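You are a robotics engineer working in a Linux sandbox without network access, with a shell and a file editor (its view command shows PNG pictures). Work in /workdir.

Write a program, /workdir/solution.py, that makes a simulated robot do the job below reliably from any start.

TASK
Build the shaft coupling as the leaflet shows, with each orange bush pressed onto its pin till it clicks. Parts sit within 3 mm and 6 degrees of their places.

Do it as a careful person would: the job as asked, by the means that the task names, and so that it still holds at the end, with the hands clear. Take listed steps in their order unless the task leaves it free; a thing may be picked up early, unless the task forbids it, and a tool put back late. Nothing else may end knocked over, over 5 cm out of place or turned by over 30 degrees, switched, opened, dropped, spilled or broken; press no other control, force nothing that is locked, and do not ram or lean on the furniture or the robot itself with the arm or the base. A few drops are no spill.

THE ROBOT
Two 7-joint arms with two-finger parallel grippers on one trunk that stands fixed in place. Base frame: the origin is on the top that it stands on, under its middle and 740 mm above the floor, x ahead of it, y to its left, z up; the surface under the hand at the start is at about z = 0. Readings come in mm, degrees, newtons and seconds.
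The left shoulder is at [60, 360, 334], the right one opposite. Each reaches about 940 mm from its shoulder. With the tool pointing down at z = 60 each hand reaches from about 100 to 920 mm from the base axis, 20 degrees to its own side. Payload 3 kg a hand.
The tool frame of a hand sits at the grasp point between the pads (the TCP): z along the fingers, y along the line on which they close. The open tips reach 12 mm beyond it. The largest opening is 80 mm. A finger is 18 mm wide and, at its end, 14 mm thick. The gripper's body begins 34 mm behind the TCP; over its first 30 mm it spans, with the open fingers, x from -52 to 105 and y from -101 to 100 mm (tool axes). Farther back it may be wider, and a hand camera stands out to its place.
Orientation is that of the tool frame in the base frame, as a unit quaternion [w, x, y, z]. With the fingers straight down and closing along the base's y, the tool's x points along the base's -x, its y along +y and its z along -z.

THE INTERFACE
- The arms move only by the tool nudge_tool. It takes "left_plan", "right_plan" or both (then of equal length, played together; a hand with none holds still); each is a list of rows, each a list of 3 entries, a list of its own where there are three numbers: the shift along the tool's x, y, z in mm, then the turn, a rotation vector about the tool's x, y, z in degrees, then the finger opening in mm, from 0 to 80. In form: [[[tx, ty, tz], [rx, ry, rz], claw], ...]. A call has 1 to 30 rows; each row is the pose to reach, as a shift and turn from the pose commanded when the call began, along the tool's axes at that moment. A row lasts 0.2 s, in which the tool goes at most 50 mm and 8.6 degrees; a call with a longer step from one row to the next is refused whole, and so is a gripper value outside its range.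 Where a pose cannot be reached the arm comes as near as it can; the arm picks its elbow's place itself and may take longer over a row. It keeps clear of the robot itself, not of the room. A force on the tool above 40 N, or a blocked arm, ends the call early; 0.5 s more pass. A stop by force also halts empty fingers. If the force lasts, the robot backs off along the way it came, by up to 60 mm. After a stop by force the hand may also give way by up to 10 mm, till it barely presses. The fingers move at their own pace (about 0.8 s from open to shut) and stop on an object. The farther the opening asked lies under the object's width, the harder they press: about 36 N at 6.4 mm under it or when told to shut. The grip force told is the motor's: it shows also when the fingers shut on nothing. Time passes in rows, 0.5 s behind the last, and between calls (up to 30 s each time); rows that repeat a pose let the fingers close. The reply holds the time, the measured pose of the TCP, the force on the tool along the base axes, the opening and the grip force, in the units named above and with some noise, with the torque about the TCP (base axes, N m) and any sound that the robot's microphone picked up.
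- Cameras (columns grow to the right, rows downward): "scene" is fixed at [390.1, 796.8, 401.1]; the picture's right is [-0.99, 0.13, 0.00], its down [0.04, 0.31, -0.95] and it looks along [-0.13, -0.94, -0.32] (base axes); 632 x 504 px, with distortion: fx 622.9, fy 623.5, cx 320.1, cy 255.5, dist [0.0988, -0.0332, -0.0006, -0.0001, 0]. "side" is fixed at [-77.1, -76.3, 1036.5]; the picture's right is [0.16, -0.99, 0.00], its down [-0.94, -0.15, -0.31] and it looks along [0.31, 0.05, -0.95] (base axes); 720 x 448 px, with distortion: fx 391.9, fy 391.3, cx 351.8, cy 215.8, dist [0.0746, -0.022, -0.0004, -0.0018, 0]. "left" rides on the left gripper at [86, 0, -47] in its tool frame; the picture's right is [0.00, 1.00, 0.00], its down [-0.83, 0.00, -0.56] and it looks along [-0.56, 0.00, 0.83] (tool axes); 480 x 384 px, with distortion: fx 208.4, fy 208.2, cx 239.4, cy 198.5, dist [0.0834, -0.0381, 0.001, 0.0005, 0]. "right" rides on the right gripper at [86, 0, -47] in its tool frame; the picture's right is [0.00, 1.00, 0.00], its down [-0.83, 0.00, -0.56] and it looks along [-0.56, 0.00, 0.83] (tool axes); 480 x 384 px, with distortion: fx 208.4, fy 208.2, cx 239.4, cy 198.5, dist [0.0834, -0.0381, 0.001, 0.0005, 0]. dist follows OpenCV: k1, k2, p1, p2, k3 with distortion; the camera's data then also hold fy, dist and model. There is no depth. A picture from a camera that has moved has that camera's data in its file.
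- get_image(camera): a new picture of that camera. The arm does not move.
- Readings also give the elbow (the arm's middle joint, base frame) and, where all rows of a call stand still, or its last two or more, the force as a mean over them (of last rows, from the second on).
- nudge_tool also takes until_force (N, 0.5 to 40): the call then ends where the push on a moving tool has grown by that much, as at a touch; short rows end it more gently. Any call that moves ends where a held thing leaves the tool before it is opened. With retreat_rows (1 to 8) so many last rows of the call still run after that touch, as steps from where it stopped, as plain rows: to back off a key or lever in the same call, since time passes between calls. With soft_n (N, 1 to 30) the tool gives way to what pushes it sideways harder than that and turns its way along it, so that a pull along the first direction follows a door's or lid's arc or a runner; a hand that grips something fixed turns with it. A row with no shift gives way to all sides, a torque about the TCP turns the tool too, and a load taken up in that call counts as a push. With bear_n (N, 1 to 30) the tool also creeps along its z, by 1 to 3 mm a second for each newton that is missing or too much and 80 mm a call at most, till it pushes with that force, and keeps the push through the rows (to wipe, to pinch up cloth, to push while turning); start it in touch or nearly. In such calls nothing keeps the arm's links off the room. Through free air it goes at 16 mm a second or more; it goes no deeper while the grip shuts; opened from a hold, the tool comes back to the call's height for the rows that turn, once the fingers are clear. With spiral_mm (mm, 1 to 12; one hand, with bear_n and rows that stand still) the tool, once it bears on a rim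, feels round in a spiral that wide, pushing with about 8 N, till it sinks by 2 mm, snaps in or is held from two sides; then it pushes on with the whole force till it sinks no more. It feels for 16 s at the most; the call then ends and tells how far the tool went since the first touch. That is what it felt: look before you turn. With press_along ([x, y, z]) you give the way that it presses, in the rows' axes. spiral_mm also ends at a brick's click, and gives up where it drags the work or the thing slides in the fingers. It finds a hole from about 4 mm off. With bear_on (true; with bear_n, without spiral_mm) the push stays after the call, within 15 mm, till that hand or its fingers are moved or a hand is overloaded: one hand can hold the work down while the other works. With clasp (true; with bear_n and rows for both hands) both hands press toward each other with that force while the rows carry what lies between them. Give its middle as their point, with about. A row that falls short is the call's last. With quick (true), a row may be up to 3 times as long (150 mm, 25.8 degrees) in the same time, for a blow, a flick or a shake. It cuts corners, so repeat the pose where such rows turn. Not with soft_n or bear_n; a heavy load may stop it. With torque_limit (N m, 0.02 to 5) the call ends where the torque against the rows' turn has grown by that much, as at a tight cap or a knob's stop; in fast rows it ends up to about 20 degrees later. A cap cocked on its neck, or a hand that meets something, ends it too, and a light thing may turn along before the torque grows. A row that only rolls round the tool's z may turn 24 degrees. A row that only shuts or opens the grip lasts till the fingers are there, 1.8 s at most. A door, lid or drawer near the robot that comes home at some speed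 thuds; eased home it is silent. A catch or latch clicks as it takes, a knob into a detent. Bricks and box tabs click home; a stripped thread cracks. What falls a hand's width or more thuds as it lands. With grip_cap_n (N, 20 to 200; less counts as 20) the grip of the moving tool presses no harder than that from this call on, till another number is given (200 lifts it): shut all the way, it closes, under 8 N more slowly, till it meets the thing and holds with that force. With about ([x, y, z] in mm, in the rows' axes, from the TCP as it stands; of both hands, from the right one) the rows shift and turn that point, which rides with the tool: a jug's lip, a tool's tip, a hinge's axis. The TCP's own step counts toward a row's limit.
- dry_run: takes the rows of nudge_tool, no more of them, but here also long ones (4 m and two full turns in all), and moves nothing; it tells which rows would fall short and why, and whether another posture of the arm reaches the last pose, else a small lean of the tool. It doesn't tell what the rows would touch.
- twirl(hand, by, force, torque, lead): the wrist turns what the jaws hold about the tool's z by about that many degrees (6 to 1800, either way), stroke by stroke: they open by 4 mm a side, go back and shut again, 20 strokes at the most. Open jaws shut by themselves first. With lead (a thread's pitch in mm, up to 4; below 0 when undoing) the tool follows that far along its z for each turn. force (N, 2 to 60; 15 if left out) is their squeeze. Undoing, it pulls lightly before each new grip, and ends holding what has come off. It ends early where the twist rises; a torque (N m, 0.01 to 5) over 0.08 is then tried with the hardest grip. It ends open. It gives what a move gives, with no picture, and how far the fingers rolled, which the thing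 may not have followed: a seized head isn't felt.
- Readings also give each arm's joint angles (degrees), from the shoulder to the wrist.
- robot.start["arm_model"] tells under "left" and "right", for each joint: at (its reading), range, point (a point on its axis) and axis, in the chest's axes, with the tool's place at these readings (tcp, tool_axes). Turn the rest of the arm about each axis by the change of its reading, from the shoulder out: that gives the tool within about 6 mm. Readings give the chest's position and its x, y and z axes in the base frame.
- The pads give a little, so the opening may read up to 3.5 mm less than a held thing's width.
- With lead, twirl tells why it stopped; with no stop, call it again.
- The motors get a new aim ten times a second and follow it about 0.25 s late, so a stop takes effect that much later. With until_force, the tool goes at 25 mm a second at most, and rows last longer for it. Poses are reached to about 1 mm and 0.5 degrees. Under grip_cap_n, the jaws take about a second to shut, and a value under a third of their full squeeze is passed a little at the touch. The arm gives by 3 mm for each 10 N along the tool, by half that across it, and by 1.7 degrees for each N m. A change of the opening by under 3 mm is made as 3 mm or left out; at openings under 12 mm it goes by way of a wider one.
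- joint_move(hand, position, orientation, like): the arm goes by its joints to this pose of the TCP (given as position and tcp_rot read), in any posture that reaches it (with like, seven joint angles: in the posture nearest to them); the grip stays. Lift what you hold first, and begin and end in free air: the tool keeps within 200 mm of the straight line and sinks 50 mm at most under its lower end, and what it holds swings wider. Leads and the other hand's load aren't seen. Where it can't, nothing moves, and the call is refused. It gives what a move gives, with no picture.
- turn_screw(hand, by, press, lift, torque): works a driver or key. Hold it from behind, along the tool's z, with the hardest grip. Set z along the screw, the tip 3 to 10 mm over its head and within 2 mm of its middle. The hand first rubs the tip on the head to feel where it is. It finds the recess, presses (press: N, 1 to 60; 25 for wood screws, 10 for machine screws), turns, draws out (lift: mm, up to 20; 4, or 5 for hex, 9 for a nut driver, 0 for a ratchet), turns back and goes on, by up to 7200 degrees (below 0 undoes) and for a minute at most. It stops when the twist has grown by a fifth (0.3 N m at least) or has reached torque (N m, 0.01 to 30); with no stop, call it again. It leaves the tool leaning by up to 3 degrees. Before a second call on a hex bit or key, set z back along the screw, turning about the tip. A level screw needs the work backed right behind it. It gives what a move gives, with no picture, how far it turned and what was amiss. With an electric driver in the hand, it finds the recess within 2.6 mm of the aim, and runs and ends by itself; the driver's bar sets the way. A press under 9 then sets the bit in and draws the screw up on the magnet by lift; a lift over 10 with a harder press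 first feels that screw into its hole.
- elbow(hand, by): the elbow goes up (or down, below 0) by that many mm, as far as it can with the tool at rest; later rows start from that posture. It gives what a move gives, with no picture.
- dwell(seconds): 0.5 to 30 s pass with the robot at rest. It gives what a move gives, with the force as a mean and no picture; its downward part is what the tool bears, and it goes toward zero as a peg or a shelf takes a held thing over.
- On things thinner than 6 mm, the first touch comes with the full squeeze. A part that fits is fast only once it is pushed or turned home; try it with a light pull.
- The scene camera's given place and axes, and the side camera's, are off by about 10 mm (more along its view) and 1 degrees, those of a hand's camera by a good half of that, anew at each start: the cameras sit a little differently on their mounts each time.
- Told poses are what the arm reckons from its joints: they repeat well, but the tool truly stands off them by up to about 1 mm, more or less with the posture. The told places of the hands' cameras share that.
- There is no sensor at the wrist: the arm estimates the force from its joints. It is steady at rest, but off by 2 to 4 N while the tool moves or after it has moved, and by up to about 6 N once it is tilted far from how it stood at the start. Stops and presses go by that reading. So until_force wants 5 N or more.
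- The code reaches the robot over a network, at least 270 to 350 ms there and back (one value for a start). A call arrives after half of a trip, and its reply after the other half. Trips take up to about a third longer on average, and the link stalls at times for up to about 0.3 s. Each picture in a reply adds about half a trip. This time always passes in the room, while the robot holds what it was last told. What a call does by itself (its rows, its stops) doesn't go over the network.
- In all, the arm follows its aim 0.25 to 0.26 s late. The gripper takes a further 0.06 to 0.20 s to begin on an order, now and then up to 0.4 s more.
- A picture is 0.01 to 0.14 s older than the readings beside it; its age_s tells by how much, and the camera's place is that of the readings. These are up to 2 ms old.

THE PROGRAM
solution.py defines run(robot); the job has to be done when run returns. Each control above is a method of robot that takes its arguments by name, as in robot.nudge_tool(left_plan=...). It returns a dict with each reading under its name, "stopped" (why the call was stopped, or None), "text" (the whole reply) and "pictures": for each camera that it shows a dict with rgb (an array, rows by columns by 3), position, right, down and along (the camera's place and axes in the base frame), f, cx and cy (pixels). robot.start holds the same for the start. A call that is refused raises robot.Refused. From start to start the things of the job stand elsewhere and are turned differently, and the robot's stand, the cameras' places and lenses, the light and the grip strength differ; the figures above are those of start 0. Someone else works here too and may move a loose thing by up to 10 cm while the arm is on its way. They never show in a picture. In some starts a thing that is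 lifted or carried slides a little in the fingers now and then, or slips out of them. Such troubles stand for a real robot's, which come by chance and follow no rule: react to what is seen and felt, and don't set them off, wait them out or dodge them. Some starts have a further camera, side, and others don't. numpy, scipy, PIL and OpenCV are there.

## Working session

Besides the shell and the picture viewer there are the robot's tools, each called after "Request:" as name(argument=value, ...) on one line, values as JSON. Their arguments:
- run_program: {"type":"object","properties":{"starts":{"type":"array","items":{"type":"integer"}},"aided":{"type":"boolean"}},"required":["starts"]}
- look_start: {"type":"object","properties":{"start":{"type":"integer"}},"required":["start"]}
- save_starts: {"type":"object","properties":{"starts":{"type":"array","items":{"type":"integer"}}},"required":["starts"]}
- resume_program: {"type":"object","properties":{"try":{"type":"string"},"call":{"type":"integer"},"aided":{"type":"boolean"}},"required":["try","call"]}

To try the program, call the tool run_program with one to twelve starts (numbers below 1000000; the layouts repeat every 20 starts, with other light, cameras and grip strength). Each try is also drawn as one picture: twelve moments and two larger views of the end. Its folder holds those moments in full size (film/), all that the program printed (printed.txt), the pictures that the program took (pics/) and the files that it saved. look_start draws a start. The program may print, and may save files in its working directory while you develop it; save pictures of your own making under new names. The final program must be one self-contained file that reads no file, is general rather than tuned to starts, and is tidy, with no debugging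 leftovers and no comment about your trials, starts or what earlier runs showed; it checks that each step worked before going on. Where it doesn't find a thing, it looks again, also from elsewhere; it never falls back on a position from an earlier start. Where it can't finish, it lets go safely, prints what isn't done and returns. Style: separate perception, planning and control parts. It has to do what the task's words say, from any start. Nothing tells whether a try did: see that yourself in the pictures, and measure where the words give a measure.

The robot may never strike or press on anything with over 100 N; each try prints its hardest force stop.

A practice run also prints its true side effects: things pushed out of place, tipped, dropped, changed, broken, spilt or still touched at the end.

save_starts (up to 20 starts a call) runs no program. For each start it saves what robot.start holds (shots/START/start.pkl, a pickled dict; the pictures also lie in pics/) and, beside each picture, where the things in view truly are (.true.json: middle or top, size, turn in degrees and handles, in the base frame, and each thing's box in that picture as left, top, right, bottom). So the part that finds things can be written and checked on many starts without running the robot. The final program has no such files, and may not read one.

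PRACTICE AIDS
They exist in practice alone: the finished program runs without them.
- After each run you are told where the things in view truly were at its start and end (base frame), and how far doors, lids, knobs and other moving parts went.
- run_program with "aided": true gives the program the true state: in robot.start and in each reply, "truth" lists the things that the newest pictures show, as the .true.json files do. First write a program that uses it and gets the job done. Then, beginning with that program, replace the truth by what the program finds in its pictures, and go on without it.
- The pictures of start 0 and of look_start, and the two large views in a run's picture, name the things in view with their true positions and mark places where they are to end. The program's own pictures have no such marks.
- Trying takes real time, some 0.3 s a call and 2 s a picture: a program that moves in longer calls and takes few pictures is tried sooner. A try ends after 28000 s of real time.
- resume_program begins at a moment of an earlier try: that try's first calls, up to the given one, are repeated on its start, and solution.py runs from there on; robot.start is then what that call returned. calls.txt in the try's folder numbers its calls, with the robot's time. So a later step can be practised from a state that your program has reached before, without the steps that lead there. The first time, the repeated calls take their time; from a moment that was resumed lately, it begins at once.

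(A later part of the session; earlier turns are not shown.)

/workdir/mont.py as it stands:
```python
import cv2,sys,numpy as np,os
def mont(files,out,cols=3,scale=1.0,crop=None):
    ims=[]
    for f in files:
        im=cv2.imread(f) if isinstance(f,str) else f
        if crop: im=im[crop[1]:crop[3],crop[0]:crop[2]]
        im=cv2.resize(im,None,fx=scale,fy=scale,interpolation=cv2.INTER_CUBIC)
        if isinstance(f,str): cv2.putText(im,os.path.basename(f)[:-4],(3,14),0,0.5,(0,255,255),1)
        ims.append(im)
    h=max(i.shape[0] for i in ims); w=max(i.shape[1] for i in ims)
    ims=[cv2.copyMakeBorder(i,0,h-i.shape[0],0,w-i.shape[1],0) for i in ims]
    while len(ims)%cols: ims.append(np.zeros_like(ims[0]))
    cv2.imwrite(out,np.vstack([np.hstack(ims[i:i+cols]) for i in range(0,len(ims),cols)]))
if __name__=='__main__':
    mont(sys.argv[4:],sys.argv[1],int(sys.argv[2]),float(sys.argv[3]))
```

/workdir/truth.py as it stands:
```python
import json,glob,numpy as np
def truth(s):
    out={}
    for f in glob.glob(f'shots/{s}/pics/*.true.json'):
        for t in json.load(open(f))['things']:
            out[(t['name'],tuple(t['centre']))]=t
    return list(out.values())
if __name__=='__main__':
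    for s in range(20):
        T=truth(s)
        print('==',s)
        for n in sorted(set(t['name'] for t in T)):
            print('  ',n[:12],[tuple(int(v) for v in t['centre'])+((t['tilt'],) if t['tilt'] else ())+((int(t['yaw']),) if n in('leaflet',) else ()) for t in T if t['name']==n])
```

```bash
cd /workdir && cat src/42_handle.py src/43_job.py; cat devtail.py; cat mk.sh
```

```text
class Handler:
    """Takes single parts, seats them and puts them down, checking each move by eye and by touch."""

    TOUCH, ENTRY_PUSH, SEAT_PUSH, CLICK_PUSH, FINGER_PUSH = 8.0, 6.5, 9.0, 24.0, 30.0

    def __init__(self, rig):
        self.rig, self.scene, self.planner = rig, rig.scene, rig.planner

    def take(self, part, choices, wary):
        """Picks a loose part up. If wary, any change on the bench near it is a setback."""
        reach = self.rig.go_over(choices)
        if reach is None:
            raise Setback(f"the hand could not be brought over a {part.kind}")
        arm, scene = self.rig.arm, self.scene
        arm.set_fingers(reach.opening)
        views = [arm.look()]
        if scene.gone(part, views) or (wary and scene.differs(views[0])):
            raise Setback(f"the bench has changed near a {part.kind}")
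        found = fit_part(reach.part, views, scene.solids(part))
        scene.refine(views[0])
        reach = reach.onto(found)
        if not self.planner.roomy([reach], without=[part], least=0.0):
            raise Setback(f"a {part.kind} has less room than it seemed")
        tips = reach.place[2] + (finger_points(reach.opening) @ reach.rot[2]).min()
        above = (found.heights[1] + 8 - tips) * reach.way_up
        for offset, step in ((above, 5.0), (0.0, 2.5)):
            if np.linalg.norm((arm.aim - reach.place - (arm.aim[2] - reach.place[2]) * reach.way_up)) > 1:
                arm.glide(reach.place + (arm.aim[2] - reach.place[2]) * reach.way_up, reach.rot)
            arm.glide(reach.place + offset, reach.rot, step=step, until_force=self.TOUCH)
            views.append(arm.look())
            found = fit_part(found, views, scene.solids(part), RESTING if found.upright else FREE)
            if likeness(found, views[-2:], scene.solids(part))[0] < 0.4:
                raise Setback(f"a {part.kind} is not where it seemed")
            reach = reach.onto(found)
        if abs(found.heights[0]) < 2.5:
            found = found.moved(-found.heights[0] * UP)
        if not arm.grip(between_pads(found.in_frame_of(views[-1].place, views[-1].rot))):
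            arm.set_fingers(reach.opening)
            raise Setback(f"the fingers missed a {part.kind}")
        scene.loose.remove(part)
        self.rig.rise()

    def look_with_load(self):
        """A view with a part in the hand; corrects where that part sits between the fingers."""
        arm = self.rig.arm
        view = arm.look()
        arm.held = fit_held(arm.held, view, self.scene.solids())
        view.in_the_way += arm.held.seen_from(view.place, view.rot).solids()
        return view

    def line_up(self, reach, height):
        """Brings the held part's foot to a height above its seat, and right over it."""
        arm = self.rig.arm
        arm.glide(reach.place + height * UP, reach.rot, step=5.0, until_force=self.TOUCH)
        for _ in range(2):
            miss = (reach.part.place - arm.carried.place) * [1, 1, 0]
            if np.abs(miss).max() > 0.6:
                arm.glide(arm.aim + miss)

    def seat(self):
        """Brings the held part into a seat and lets go; tells whether the hand had room for that."""
        arm, scene, kind = self.rig.arm, self.scene, self.rig.arm.held.kind
        opening, depth = max(arm.width + 7, 16.0), SEATS[kind][1]
        reach = self.rig.go_over(self.rig.choices(seat_options(arm.held, scene.seats(kind), opening), least=0.5))
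        if reach is None:
            return False
        if arm.held.shape.holes:
            arm.glide(reach.hover + 60 * heading(yaw_of(reach.rot)))
        views = [self.look_with_load()]
        if arm.held.shape.holes:
            arm.glide(reach.hover)
        arm.clicked = False
        for _ in range(3):
            for height in (depth + 7, depth + 4):
                if height < depth + 5:
                    views = views[:1] + [self.look_with_load()]
                reach = seat_reach(arm.held, scene.measure_seat(reach.part, views), yaw_of(reach.rot), opening)
                self.line_up(reach, height)
            if self.push_in(reach):
                break
            arm.move(arm.aim + (reach.place[2] + depth + 7 - arm.aim[2]) * UP, step=3.0)
        else:
            raise Setback(f"a {kind} does not go into its seat")
        if kind == "bush" and not arm.clicked:
            arm.lower(arm.place[2] - 10, self.CLICK_PUSH, step=1.0)
        arm.release(opening)
        self.rig.rise()
        self.confirm(reach.part)
        if kind == "bush":
            self.make_click(scene.built[-1])
        return True

    def push_in(self, reach):
        """Lowers the held part into its seat, feeling for the way where it catches; tells whether it went in."""
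        arm, (_, depth, slack) = self.rig.arm, SEATS[reach.part.kind]
        home = reach.place[2] - self.scene.flange.place[2]
        if arm.lower(home + depth - 5, self.ENTRY_PUSH, step=0.8):
            arm.lower(home - 6, self.SEAT_PUSH)
        for _ in range(2):
            if arm.place[2] - home > slack:
                arm.feel_for_hole(3.0, self.SEAT_PUSH)
        return arm.place[2] - home <= slack

    def confirm(self, seat):
        """Checks by eye that a part is in its seat, and counts it as fitted."""
        view, solids = self.rig.arm.look(), self.scene.solids()
        found = fit_part(seat, [view], solids, (1.5, 1.5, 1e-4, 1e-6, 1e-6, 0.03))
        if likeness(found, [view], solids)[0] < 0.3 or np.linalg.norm(found.place - seat.place) > 2.5:
            raise Setback(f"a {seat.kind} did not stay in its seat")
        self.scene.built.append(found)

    def make_click(self, bush):
        """Presses a bush with the fingertips, unless it has been heard to click."""
        for _ in range(2):
            if self.rig.arm.clicked:
                return
            reach = self.rig.go_over(self.rig.choices(press_options(bush), [self.rig.arm.hand], without=self.scene.built))
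            if reach is not None:
                arm = self.rig.arm
                arm.set_fingers(reach.opening)
                arm.glide(reach.place + 14 * UP, step=5.0, until_force=self.TOUCH)
                arm.lower(reach.place[2] - 12, self.FINGER_PUSH, step=1.0)
                self.rig.rise()

    def put_down(self):
        """Puts the held part on a free spot of the mat, upright if it can be."""
        arm, scene = self.rig.arm, self.scene
        spots = scene.free_places(arm.held.kind, arm.place * [1, 1, 0])
        reach = self.rig.go_over(self.rig.choices(rest_options(arm.held, spots, max(arm.width + 10, 20.0))))
        if reach is None:
            raise Setback(f"there is no place to put a {arm.held.kind} down")
        self.look_with_load()
        floor = arm.place[2] - arm.carried.heights[0]
        arm.glide(np.array([*arm.aim[:2], floor + 8]), step=5.0, until_force=self.TOUCH)
        arm.lower(floor - 2, 5.0, step=1.0)
        arm.release(reach.opening)
        self.rig.rise()
        return reach.part.middle


class Job:
    """Works through the leaflet's steps and recovers from setbacks."""

    MAX_SETBACKS = 25

    def __init__(self, robot):
        self.rig = Rig(robot)
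        self.scene, self.surveyor, self.handler = self.rig.scene, Surveyor(self.rig), Handler(self.rig)
        self.wary, self.failures = True, {}

    def build(self):
        self.surveyor.survey()
        setbacks = 0
        while self.scene.to_do() and setbacks < self.MAX_SETBACKS:
            try:
                if not self.advance(next(iter(self.scene.to_do()))):
                    return
                self.wary = True
            except Setback as setback:
                print(f"Setback: {setback}.")
                setbacks += 1
                self.wary = False
                self.recover()

    def advance(self, kind):
        """Fits the next part of a kind, or makes the way free for that; tells whether it could go on."""
        if not any(part.kind == kind for part in self.scene.loose):
            return self.surveyor.search(kind, self.scene.flange.place) or any(part.kind == kind for part in self.scene.loose)
        part, choices = self.choose(kind)
        if part is None:
            return False
        self.failures[part] = self.failures.get(part, 0) + 1
        self.handler.take(part, choices, self.wary)
        if not (part.kind == kind and part.upright and self.handler.seat()):
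            self.surveyor.look_around(self.handler.put_down(), 2)
        return True

    def choose(self, kind):
        """The part to take next and the ways to do so: one of the kind, or else one that is in its way."""
        wanted = sorted((part for part in self.scene.loose if part.kind == kind), key=self.difficulty)
        free = [part for part in wanted if len(self.scene.near(part.middle, max(part.shape.bore, 1))) == 1]
        in_the_way = [other for part in wanted for other in self.scene.near(part.middle, 130) if other not in wanted]
        for least in (GraspPlanner.LEAST_GAP, 0.3):
            for part in free + in_the_way:
                choices = self.rig.choices(pick_options(part), without=[part], least=least)
                first = next(choices, None)
                if first is not None:
                    return part, chain([first], choices)
        return None, []

    def difficulty(self, part):
        """Low for a part with room around it, on the working hand's side, that has not been tried in vain."""
        plainest = sorted(pick_options(part), key=lambda option: option.cost)[:24]
        crowding = min((option.cost for option in self.rig.planner.roomy(plainest, without=[part])), default=9)
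        return crowding + 3 * self.failures.get(part, 0) + 0.3 * (np.sign(part.place[1]) != SIDE[self.rig.arm.hand])

    def recover(self):
        """Brings the hand up and empty, and looks at the place where things went wrong."""
        for _ in range(3):
            places = [self.rig.arm.place]
            try:
                self.rig.rise()
                if self.rig.arm.held is not None:
                    places.append(self.handler.put_down())
                for place in places[::-1]:
                    self.surveyor.look_around(place * [1, 1, 0])
                return
            except Setback as setback:
                print(f"Setback: {setback}.")

    def withdraw(self):
        self.rig.rise()
        for arm in (self.rig.arm, self.rig.arms[OTHER[self.rig.arm.hand]]):
            self.rig.park(arm)


def run(robot):
    job = Job(robot)
    try:
        job.build()
    except Setback as setback:
        print(f"Stopped: {setback}.")
    job.withdraw()
    to_do = job.scene.to_do()
    print("Not fitted: " + ", ".join(f"{count} x {kind}" for kind, count in to_do.items()) if to_do else "The coupling is built.")


# ---- dev harness (not part of the final program) ----
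import pickle, sys, time, traceback, copy
_real_run = run
def run(robot):
    LOG = open('log.txt', 'w', buffering=1); V = []; S = dict(n=0, truth=None, t=0, job=None); t0 = time.time()
    np.set_printoptions(precision=1, suppress=True, linewidth=200)
    def who():
        f, out = sys._getframe(2), []
        while f:
            if f.f_code.co_name in ('take','seat','push_in','confirm','make_click','put_down','look_around','calibrate','survey','park','rise','line_up','recover','search','look_with_load','release','grip','rake','inspect'): out.append(f.f_code.co_name)
            f = f.f_back
        return '<'.join(out[:2])
    def say(*a): print(*a, file=LOG)
    class Proxy:
        start, Refused = robot.start, robot.Refused
        def __getattr__(self, name):
            def call(**k):
                S['n'] += 1
                try: r = getattr(robot, name)(**k)
                except robot.Refused as e: say(S['n'], name, who(), 'REFUSED', e); raise
                h = k.get('hand') or k.get('camera') or ('left' if 'left_plan' in k else 'right')
                ex = [l for l in r['text'].split('\n') if not l.startswith(('time_s','left_','right_','chest','left joints','right joints','stops so far','taken'))]
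                if name == 'get_image': S['pic'] = r['pictures'][h]; S['truth'] = r.get('truth'); say(S['n'], 'look', h[0], who(), 'view', len(V))
                elif name == 'dry_run':
                    if 'fall short' in r['text']: say(S['n'], 'dry', ex)
                else:
                    A = S['job'].rig.arms[h]
                    goal = k['position'] if 'position' in k else A.aim + A.aim_rot @ k[h + '_plan'][-1][0]
                    q = np.array(r[h + '_joint angles'])
                    say(S['n'], 'jm' if 'like' in k else 'go', h[0], who(), 't%.0f' % r['time_s'], np.array(goal), 'err', np.array(r[h + '_position']) - goal, 'F', r[h + '_wrist_force'], 'w', r[h + '_width'],
                        ('q %s dq %.0f' % (q.round().astype(int), np.abs(q - k['like']).max())) if 'like' in k else '', [e[:150] for e in ex] or '')
                return r
            return call
    NAME = {'ring':'brass','bush':'orange','upper half':'upper','bar':'line','pin':'drive','lower half':'lower'}
    def err(p):
        T = [t for t in S['truth'] or [] if t['name'].startswith(NAME[p.kind])]
        if not T: return '%s %s' % (p.kind, p.middle)
        t = min(T, key=lambda t: np.linalg.norm(np.array(t['centre']) - p.middle))
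        return '%s %s off %s tilt %.0f/%s%s' % (p.kind, p.middle, p.middle - t['centre'], np.degrees(np.arccos(np.clip(p.axis[2], -1, 1))), t['tilt'], ' yaw %.1f' % wrap(np.degrees(yaw_about_z(p.rot)) - t['yaw'], 30) if p.shape.holes else '')
    def after(cls, name, fn):
        old = getattr(cls, name)
        def new(self, *a, **k):
            r = old(self, *a, **k); fn(self, r, *a); return r
        setattr(cls, name, new)
    pk = lambda p: p and (p.kind, p.place.copy(), p.rot.copy())
    def looked(arm, v):
        sc = S['job'].scene
        V.append(dict(n=S['n'], hand=arm.hand, who=who(), pic={k: (cv2.imencode('.png', x)[1] if k == 'rgb' else x) for k, x in S['pic'].items()}, place=arm.place, rot=arm.rot, width=arm.width, truth=S['truth'], held=pk(arm.held),
                      built=[pk(p) for p in sc.built], loose=[pk(p) for p in sc.loose], furniture=[(type(s).__name__, vars(s)) for s in sc.furniture], leaflet=sc.leaflet and vars(sc.leaflet)))
    after(Arm, 'look', looked)
    after(Arm, 'grip', lambda a, r, h: say('   GRIP', r, 'held', h.place, h.axis * 57.3, err(h.seen_from(a.place, a.rot))))
    after(Handler, 'look_with_load', lambda s, r: say('   HELD', s.rig.arm.held.place, s.rig.arm.held.axis * 57.3, err(s.rig.arm.carried)))
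    after(Scene, 'measure_seat', lambda s, r, *a: say('   SEAT', r.place, err(s.flange)))
    after(Handler, 'confirm', lambda s, r, *a: say('   DONE', err(s.scene.built[-1]), 'from seat', s.scene.built[-1].place - a[0].place, 'click', s.rig.arm.clicked, 'real %.0f' % (time.time() - t0)))
    after(Scene, 'update', lambda s, r, *a: say('   SCENE', [(p.kind, *p.middle.round().astype(int).tolist()) for p in s.loose], 'missing', s.missing()))
    after(Rig, 'go_over', lambda s, r, *a: say('   REACH', r and (r.part and r.part.kind, r.hand, r.place, 'yaw %.0f tilt %.0f cost %.1f' % (np.degrees(yaw_of(r.rot)), np.degrees(np.arccos(min(1, -r.rot[2, 2]))), r.cost), r.opening, r.slanted)) if r is None or r.part else None)
    old = Setback.__init__
    Setback.__init__ = lambda s, m: (old(s, m), say('!!! SETBACK', m))[0]
    oi = Job.__init__
    def init(s, r): S['job'] = s; oi(s, r)
    Job.__init__ = init
    try: _real_run(Proxy())
    except Exception: say(traceback.format_exc()); print(traceback.format_exc()[-900:])
    finally:
        pickle.dump(dict(views=V, mounts={h: vars(a.mount) for h, a in S['job'].rig.arms.items()}), open('views.pkl', 'wb'))
        print('calls', S['n'], 'views', len(V), 'real %.0f s' % (time.time() - t0), 'cpu %.0f' % time.process_time())
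#!/bin/bash
# mk.sh [final]
cd /workdir; cat src/*.py > solution.py; [ "$1" = final ] || cat devtail.py >> solution.py; python -c "import ast;ast.parse(open('solution.py').read())" && wc -l solution.py
```

```bash
cd /workdir && cat dev.py t10.py t17.py t19.py; ls; ls runs 2>/dev/null; nproc
```

```text
import pickle,sys,glob,time
for f in sorted(glob.glob('src/[0-3]*.py')): exec(compile(open(f).read(),f,'exec'))
from mont import mont
np.set_printoptions(precision=2,suppress=True,linewidth=200)
def q2R(q): return Rotation.from_quat([q[1],q[2],q[3],q[0]]).as_matrix()
LOGS=['runs/008_start18','runs/009_start5']+['runs/010_start%d'%s for s in (2,3,9,10,12,13)]
def load(d):
    L=pickle.load(open(d+'/log.pkl','rb')); M={}; V=[]; T={}
    for l in L:
        h=l['cam']
        if h not in HANDS: continue
        p=np.array(l['state'][h+'_position'])
        if h not in M: M[h]=Mount(l['pic'],p,q2R(l['state'][h+'_tcp_rot']))
        v=View(l['pic'],M[h],p,l['state'][h+'_width']); v.tag=l['tag']; v.hand=h; v.rgb=l['pic']['rgb']; v.truth=l['truth']; V.append(v)
        for t in l['truth'] or []: T[(t['name'],tuple(t['centre']))]=t
    return V,M,list(T.values())
def classes(v):
    col=dict(mat=(40,70,40),dark=(255,0,255),orange=(0,90,255),brass=(0,255,255),steel=(230,230,230),blue=(255,80,0))
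    return np.clip(sum(v.evidence[k][...,None]*np.array(c) for k,c in col.items()),0,255).astype(np.uint8)
def bgr(v): return v.rgb[...,::-1].copy()
def mask(v,solids):
    u=np.stack(np.meshgrid(np.arange(v.size[0]),np.arange(v.size[1])),-1).reshape(-1,2).astype(float)
    return shadowed(solids,v.eye,v.on_plane(u,0)).reshape(v.size[::-1])
def draw_mask(im,m,c=(0,0,255)):
    im[m&~ndimage.binary_erosion(m)]=c; return im
def loadcal(d):
    V,M,T=load(d)
    for h,(o,t) in pickle.load(open(d+'/mount.pkl','rb')).items(): M[h].offset,M[h].turn=o,t
    return V,M,T
class Run:
    """A logged try: R=Run(dir); R.view(i), R.scene(i), R.held(i)."""
    def __init__(s,d):
        d=glob.glob('runs/'+d+'*')[0] if not d.startswith('runs') else d
        L=pickle.load(open(d+'/views.pkl','rb')); s.V=L['views']; s.M={}
        for h,m in L['mounts'].items(): s.M[h]=Mount.__new__(Mount); s.M[h].__dict__.update(m)
        s.mp=MotionPlanner(pickle.load(open('shots/0/start.pkl','rb'))); s.mp.posture=dict(s.mp.parked)
    def view(s,i):
        e=s.V[i]; pic=dict(e['pic']); pic['rgb']=cv2.imdecode(pic['rgb'],1); v=View(pic,s.M[e['hand']],e['place'],e['width']); v.rgb=pic['rgb']; v.truth=e['truth']; v.who=e['who']; return v
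    def held(s,i): return s.V[i]['held'] and Part(*s.V[i]['held'])
    def scene(s,i):
        e=s.V[i]; sc=Scene(s.mp.fixed); sc.built=[Part(*p) for p in e['built']]; sc.loose=[Part(*p) for p in e['loose']]
        def mk(n,d): c=globals()[n]; o=c.__new__(c); o.__dict__.update(d); return o
        sc.furniture=[mk(*f) for f in e['furniture']]; sc.leaflet=e['leaflet'] and mk('Convex',e['leaflet']); return sc
def draw(im,v,p,c=(0,0,255),k=1):
    for u in v.project(outline(p,v.eye)[0]): cv2.circle(im,tuple(int(round(a)) for a in (u+.5)*k-.5),1,c,-1)
    return im
def true_of(v,p):
    N={'ring':'brass','bush':'orange','upper half':'upper','bar':'line','pin':'drive','lower half':'lower'}
    return min((t for t in v.truth or [] if t['name'].startswith(N[p.kind])),key=lambda t:np.linalg.norm(t['centre']-p.middle),default=None)
exec(open('dev.py').read())
from truth import truth
NAME={'ring':'brass','bush':'orange','upper half':'upper','bar':'line','pin':'drive'}
for s in map(int,sys.argv[1:]) if sys.argv[1:] else range(20):
    st=pickle.load(open(f'shots/{s}/start.pkl','rb')); mp=MotionPlanner(st); sc=Scene(mp.fixed); gp=GraspPlanner(mp,sc); T=truth(s)
    mp.posture=dict(mp.parked)
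    lf=[t for t in T if t['name']=='leaflet'][0]; back=heading(np.radians(lf['yaw']+90)); side=np.cross(UP,back); foot=np.array([*lf['centre'][:2],0])-99*back
    sc.leaflet=Convex([(foot,195*UP-268*back),(foot+195*back,back),(268*UP,UP),(foot+212*side,side),(foot-212*side,-side)])
    sc.built=[standing('lower half',[2000,0,0])]
    for t in T:
        for k in NAME:
            if t['name'].startswith(NAME[k]): sc.loose.append(standing(k,[*t['centre'][:2],0]))
    t0=time.time(); out=''
    for k in STEPS:
        for p in [p for p in sc.loose if p.kind==k]:
            o=pick_options(p); r=[next(gp.ranked(o,HANDS,without=[p]),None)]
            b=min([x for x in r if x],key=lambda x:x.cost,default=None)
            if b:
                pass
            if b is None or b.cost>4.5: out+=' | %s %s n=%d '%(k,p.place[:2].astype(int),len(o))+('NONE' if b is None else '%s %.1f tilt %.0f%s'%(b.hand[0],b.cost,np.degrees(np.arccos(-b.rot[2,2])),'s'*b.slanted))
        sc.loose=[p for p in sc.loose if p.kind!=k]
    print(s,'%.0fs'%(time.time()-t0),out,flush=True)
exec(open('dev.py').read())
def plan_view(sc,path='v/a.png',k=1.0,extra=()):
    g=np.stack(np.meshgrid(np.arange(700,-50,-1/k),np.arange(560,-560,-1/k),[0.],indexing='ij'),-1)[:,:,0]
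    im=np.full(g.shape,255,np.uint8)
    for z,c in ((4,(200,200,200)),(12,(150,200,150)),(30,(220,150,120)),(55,(80,80,220)),(110,(0,0,0))):
        im[clearance(sc.solids()+list(extra),(g+z*UP)[:,:,None])<0]=c
    return im
if __name__=='__main__':
  ims=[]
  for name,i in (('013_start24',160),('013_start38',-1)):
    R=Run(name); sc=R.scene(i); gp=GraspPlanner(R.mp,sc)
    ims.append(plan_view(sc))
    for p in sc.loose:
        if not p.upright:
            o=pick_options(p); ro=gp.roomy(o,without=[p]); print(name,p.kind,p.middle,p.axis,len(o),len(ro),[len(gp.reachable(h,ro,None)) if ro else 0 for h in HANDS])
  mont(ims,'v/a.png',1,0.8)
exec(open('dev.py').read())
res={}
for name in ('012_start21','013_start23','013_start24','013_start25','013_start38'):
    R=Run(name); n=0
    for i,e in enumerate(R.V):
        if not e['who'].startswith(('confirm','look_around')) or not e['built'] or len(e['built'])<2: continue
        sc=R.scene(i)
        if np.hypot(*(e['place']-sc.flange.place)[:2])>170: continue
        n+=1
        if n>45: break
        v=R.view(i)
        if not v.sees(sc.flange.holes()).all(): continue
        level=[p.moved(-sc.flange.place[2]*UP) for p in sc.built]
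        sc.built=fit_group(level,[v],sc.solids(*sc.built),(3,3,.5,1e-6,1e-6,.1),(6,4,3,2))
        kind='pin' if len(sc.fitted('pin'))<6 else 'bush' if len(sc.fitted('bush'))<6 else None
        if not kind: continue
        for h in sc.flange.holes():
            own=[p for p in sc.fitted(kind) if np.hypot(*(p.place-h)[:2])<10]
            seat=standing(kind,[*h[:2],SEATS[kind][0]+sc.flange.place[2]]); S=sc.solids(*own)
            f=fit_part(seat,[v],S,(1.,1.,1e-4,1e-6,1e-6,.03),(2,2)); s,w=likeness(f,[v],S); t=true_of(v,seat)
            occ=t is not None and np.linalg.norm(t['centre']-seat.middle)<8
            if w>0: res.setdefault((kind,e['who'][:7],occ),[]).append((s,w))
for k in sorted(res):
    a=np.array(res[k]); print(k,len(a),'score',np.percentile(a[:,0],[0,5,25,50,75,95,100]),'w',np.percentile(a[:,1],[0,50,100]))
bak
dev.py
devtail.py
lib0.py
mk.sh
mont.py
pics
runs
shots
solution.py
src
start0
t1.py
t10.py
t11.py
t12.py
t13.py
t14.py
t15.py
t16.py
t17.py
t18.py
t19.py
t2.py
t20.py
t3.py
t4.py
t5.py
t6.py
t7.py
t8.py
t9.py
t_cal.py
t_crop.py
t_kin.py
t_show.py
truth.py
v
x1.py
x2.py
x3.py
x4.py
x5.py
x6.py
x7.py
x_collect.py
x_ranked.py
002_start0
003_start0
004_start0
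005_start0
006_start1
007_start10
007_start12
007_start13
007_start15
007_start18
007_start2
007_start3
007_start5
007_start6
007_start9
008_start18
009_start5
010_start10
010_start12
010_start13
010_start2
010_start3
010_start9
011_start20
012_start21
013_start23
013_start24
013_start25
013_start38
014_start23
015_start21
016_start21
016_start25
016_start29
2
```

View /workdir/start0/pics/000_scene.png

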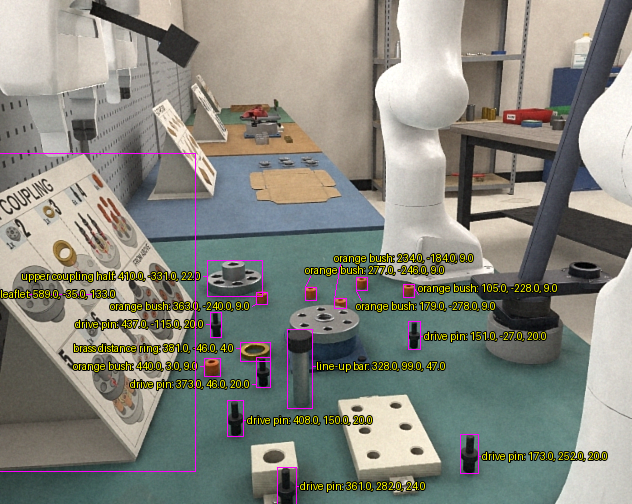

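```bash
cd /workdir && cat x7.py | head -60; grep -h "dry" runs/013_start*/log.txt | cut -c1-330 | head -5; grep -h "out of reach" runs/01[23]*/log.txt | cut -c1-330 | head -4; grep -h -B1 "slipped" runs/013*/log.txt | cut -c1-400 | head -12
```

```text
import pickle, time, traceback
def run(robot):
    np.set_printoptions(precision=1, suppress=True, linewidth=200)
    LOG = open('log.txt', 'w', buffering=1)
    def say(*a): print(*a, file=LOG)
    last = {}
    old = Arm.read
    def read(s, r): last['r'] = r; old(s, r)
    Arm.read = read
    job = Job(robot); rig, scene, H = job.rig, job.scene, job.handler
    F = lambda: np.array(last['r'][rig.arm.hand + '_wrist_force'])
    def trials(kind, stop_at, strategies):
        part, ch = job.choose(kind); H.take(part, ch, False); arm = rig.arm
        opening, depth = max(arm.width + 7, 16.0), SEATS[kind][1]
        reach = rig.go_over(rig.choices(seat_options(arm.held, scene.seats(kind), opening), least=0.5))
        say(kind, 'tilt', np.degrees(upright_pitch(arm.held)))
        v0 = H.look_with_load()
        offs = [(0, 0), (0.8, 0), (-0.8, 0), (0, 0.8), (0, -0.8), (1.6, 0), (-1.6, 0), (0, 1.6), (0, -1.6), (0, 0)]
        for force, step in strategies:
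            for r, t in offs:
                reach = seat_reach(arm.held, scene.measure_seat(reach.part, [v0] if v0 else [H.look_with_load()]), yaw_of(reach.rot), opening); v0 = None
                arm.glide(reach.place + (depth + 5) * UP, reach.rot, step=5.0)
                v = H.look_with_load(); y0 = yaw_about_z(scene.flange.rot); p0 = scene.flange.place.copy()
                reach = seat_reach(arm.held, scene.measure_seat(reach.part, [v]), yaw_of(reach.rot), opening)
                rad = unit((reach.part.place - scene.flange.place) * [1, 1, 0]); tan = np.cross(UP, rad)
                arm.glide(reach.place + (depth + 4) * UP + r * rad + t * tan, reach.rot)
                miss = arm.carried.place - reach.part.place; home = reach.place[2] - scene.flange.place[2]
                f0 = F(); out = ''
                for k in range(2):
                    ok = arm.lower(home + stop_at, force + 6 * k, step=step)
                    d = arm.place - arm.aim
                    out += ' | %s h %.1f defl r%.1f t%.1f F %s' % ('ok' if ok else 'STOP', arm.place[2] - home, d @ rad, d @ tan, F() - f0)
                    if ok: break
                arm.move(arm.aim + (reach.place[2] + depth + 7 - arm.aim[2]) * UP, step=4.0)
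                y1 = yaw_about_z(scene.flange.rot); scene.measure_coupling([H.look_with_load()])
                say(kind, 'F%d s%.1f' % (force, step), 'miss r%4.1f t%4.1f' % (miss @ rad, miss @ tan), out, 'turn %.1f' % np.degrees(yaw_about_z(scene.flange.rot) - y1), 'heldz %.1f' % arm.held.place[2])
        rig.rise(); H.seat()
    try:
        job.surveyor.survey()
        grid = BENCH[130:230:5, 170:450:5].reshape(-1, 1, 3)
        spot = grid[clearance(scene.solids(), grid + 6 * UP, horizon=200.0).argmax(), 0]; say('spot', spot, clearance(scene.solids(), spot[None] + 6 * UP, horizon=200.))
        for pitch in (-40, -46, -52, -58, -64, 20, 26, 32, 38):
            o = [Reach(standing('bush', spot), spot + 50 * UP, tool_pose(y, np.radians(pitch)), 33.0, 0.0) for y in np.radians(np.arange(0, 360, 30))]
            if rig.go_over(rig.choices(o)) is None: say('no', pitch); continue
            arm = rig.arm; arm.set_fingers(33.0); arm.glide(spot + 62 * UP, step=6, until_force=8.0); arm.lower(5, 6.0, step=1.0)
            p = np.radians(abs(pitch)); say('pitch', pitch, 'z %.1f' % arm.place[2], 'finger %.1f' % (12 * np.cos(p) + 9 * np.sin(p)), 'model %.1f' % (BODY_SPHERES[:, 3] - BODY_SPHERES[:, :3] @ arm.rot[2]).max(), F())
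            rig.rise()
        job.advance('ring')
        trials('pin', 3.0, [(9, 1.5), (14, 1.5), (14, 3.0)])
        trials('bush', 6.0, [(7, 0.8), (11, 1.5), (11, 3.0)])
    except Exception: say(traceback.format_exc())
121 dry ["right hand would fall short: row 2, 3, 4 (row 2: the arm would meet the robot's body; short by 15.0 mm and 0.0 degrees; no clear posture reaches the last pose from here; it does with the tool turned by [8.0, 28.0, 7.0] degrees about the base axes)"]
308 dry ["left hand would fall short: row 2, 3, 4 (row 2: the arm would meet the robot's body; short by 16.0 mm and 0.0 degrees; no clear posture reaches the last pose from here; it does with the tool turned by [-15.0, 26.0, 0.0] degrees about the base axes)"]
310 dry ["left hand would fall short: row 2, 3, 4 (row 2: the arm would meet the robot's body; short by 15.0 mm and 0.0 degrees; no clear posture reaches the last pose from here; it does with the tool turned by [-8.0, 29.0, 0.0] degrees about the base axes)"]
312 dry ["left hand would fall short: row 2, 3, 4 (row 2: the arm would meet the robot's body; short by 16.0 mm and 0.0 degrees; no clear posture reaches the last pose from here; it does with the tool turned by [-15.0, 26.0, 0.0] degrees about the base axes)"]
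314 dry ["left hand would fall short: row 2, 3, 4 (row 2: the arm would meet the robot's body; short by 15.0 mm and 0.0 degrees; no clear posture reaches the last pose from here; it does with the tool turned by [-8.0, 29.0, 0.0] degrees about the base axes)"]
332 go r rise<take t740 [401.3 -19.7 155. ] err [ -0.3  -0.5 -53.9] F [-1.6, -1.1, 0.4] w 0.0  ['stopped in row 5 (right hand): the held thing left the tool; the commanded pose is now the measured one']
!!! SETBACK a pin slipped out of the hand
--
408 jm r seat t902 [248.2  22.6 155.1] err [173.4 284.4   5.1] F [-1.5, -0.6, 1.5] w 0.0 q [61 49  1 69 -1 61 22] dq 82 ['heard: thud', 'stopped (right hand): the held thing left the tool; the commanded pose is now the measured one']
!!! SETBACK a pin slipped out of the hand
--
1285 go r put_down t3100 [380.3 160.2  25.1] err [0.6 1.2 4.8] F [-1.5, -1.9, 1.4] w 0.0  ["stopped in row 24 (right hand): the force on the tool changed by as much as was asked; the commanded pose now lies on the row's line, as far along as "]
!!! SETBACK a bush slipped out of the hand
--
1600 go r put_down t3895 [380.3 160.6  24.8] err [ 0.6  0.7 92.9] F [-1.1, 0.2, -0.2] w 0.0  ['heard: thud', 'stopped in row 4 (right hand): the held thing left the tool; the commanded pose is now the measured one']
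!!! SETBACK a bush slipped out of the hand
--
```

```bash
cd /workdir && f=$(grep -l "^1285 go r put_down" runs/013*/log.txt); echo $f; n=$(grep -n "^1285 go" $f | cut -d: -f1); sed -n "$((n-22)),$((n+2))p" $f | cut -c1-230; for s in 21 23 24 25 38; do echo $s $(cat runs/01[23]_start$s/log.txt | grep -c "GRIP True") $(cat runs/01[23]_start$s/log.txt | grep -c "slipped"); done
```

```text
runs/013_start24/log.txt
1266 go r rise<put_down t3052 [380.3 160.2 136.2] err [ 0.4  0.2 -0.1] F [-1.0, -1.5, -1.3] w 28.0  
1267 jm r look_around t3058 [403.7 130.5 191.1] err [ 0.1  0.2 -0.2] F [-1.2, -2.3, -1.3] w 28.0 q [58 32 -3 91  0 82 -5] dq 1 
1268 go r look_around t3060 [403.7 130.5 191.1] err [ 0.1  0.3 -0.1] F [-1.1, -2.3, -1.3] w 20.0  
1269 look r look_around view 361
1270 jm r look_around t3066 [356.3 189.5 191.1] err [ 0.9 -0.1  0. ] F [-1.6, -0.5, 0.1] w 20.0 q [  59   17    2  128   -6   10 -174] dq 6 
1271 look r look_around view 362
   SCENE [('upper half', 392, -288, 24), ('bush', 211, -137, 9), ('bush', 37, -130, 9), ('bush', 322, -72, 9), ('bush', 93, -222, 9), ('bar', 278, -121, 47), ('pin', 388, 4, 10), ('pin', 409, 264, 9), ('bush', 382, -140, 9), ('bus
1272 jm r take t3074 [381.9 161.4 136.3] err [ 0.1 -0.4  0.1] F [-1.7, -1.2, 0.7] w 20.0 q [  59   26   -1  114    1   40 -167] dq 0 
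   REACH ('bush', 'right', array([381.9, 161.4,  16.6]), 'yaw -135 tilt 0 cost 0.1', 33.0, False)
1274 go r take t3077 [381.9 161.4 136.3] err [ 0.  -0.2  0.2] F [-1.7, -1.2, 0.7] w 33.0  
1275 look r take view 363
1276 go r take t3083 [381.2 160.9  38.1] err [ 0.1  0.5 -0.1] F [-1.5, -2.0, 0.4] w 33.0  
1277 look r take view 364
1278 go r take t3086 [380.9 160.3  16.7] err [0.2 0.4 0.4] F [-0.5, -1.2, -0.6] w 33.0  
1279 look r take view 365
1280 go r grip<take t3089 [380.9 160.3  16.7] err [0.2 0.4 0.4] F [-0.6, -1.2, -0.6] w 18.2  
   GRIP True held [-0.4  0.  17.1] [  0.1   0.  -57.3] bush [380.9 160.5   9. ] off [-1.1 -1.5 -0. ] tilt 0/0
1281 go r rise<take t3092 [380.9 160.3 136.3] err [-0.   0.2 -0.3] F [-1.2, -0.7, -1.0] w 18.2  
1282 jm r put_down t3094 [380.3 160.2 136.9] err [ 0.8  0.3 -0.1] F [-1.1, -1.1, -0.3] w 18.2 q [  60   26   -2  114    1   40 -153] dq 1 
   REACH ('bush', 'right', array([380.3, 160.2,  17.1]), 'yaw -150 tilt 0 cost 0.0', 28.2, False)
1284 look r look_with_load<put_down view 366
   HELD [-0.4 -0.  17.1] [  0.1   0.  -57.3] bush [380.8 160.3 128.7] off [-1.2 -0.7 -0.3] tilt 0/0
1285 go r put_down t3100 [380.3 160.2  25.1] err [0.6 1.2 4.8] F [-1.5, -1.9, 1.4] w 0.0  ["stopped in row 24 (right hand): the force on the tool changed by as much as was asked; the commanded pose now lies on the row's line, as f
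!!! SETBACK a bush slipped out of the hand
1286 go r rise<recover t3103 [380.3 160.2 136.9] err [ 0.3  0.6 -0.7] F [-0.9, -0.1, 0.2] w 0.0  
21 16 1
23 11 0
24 95 5
25 7 0
38 9 1
```

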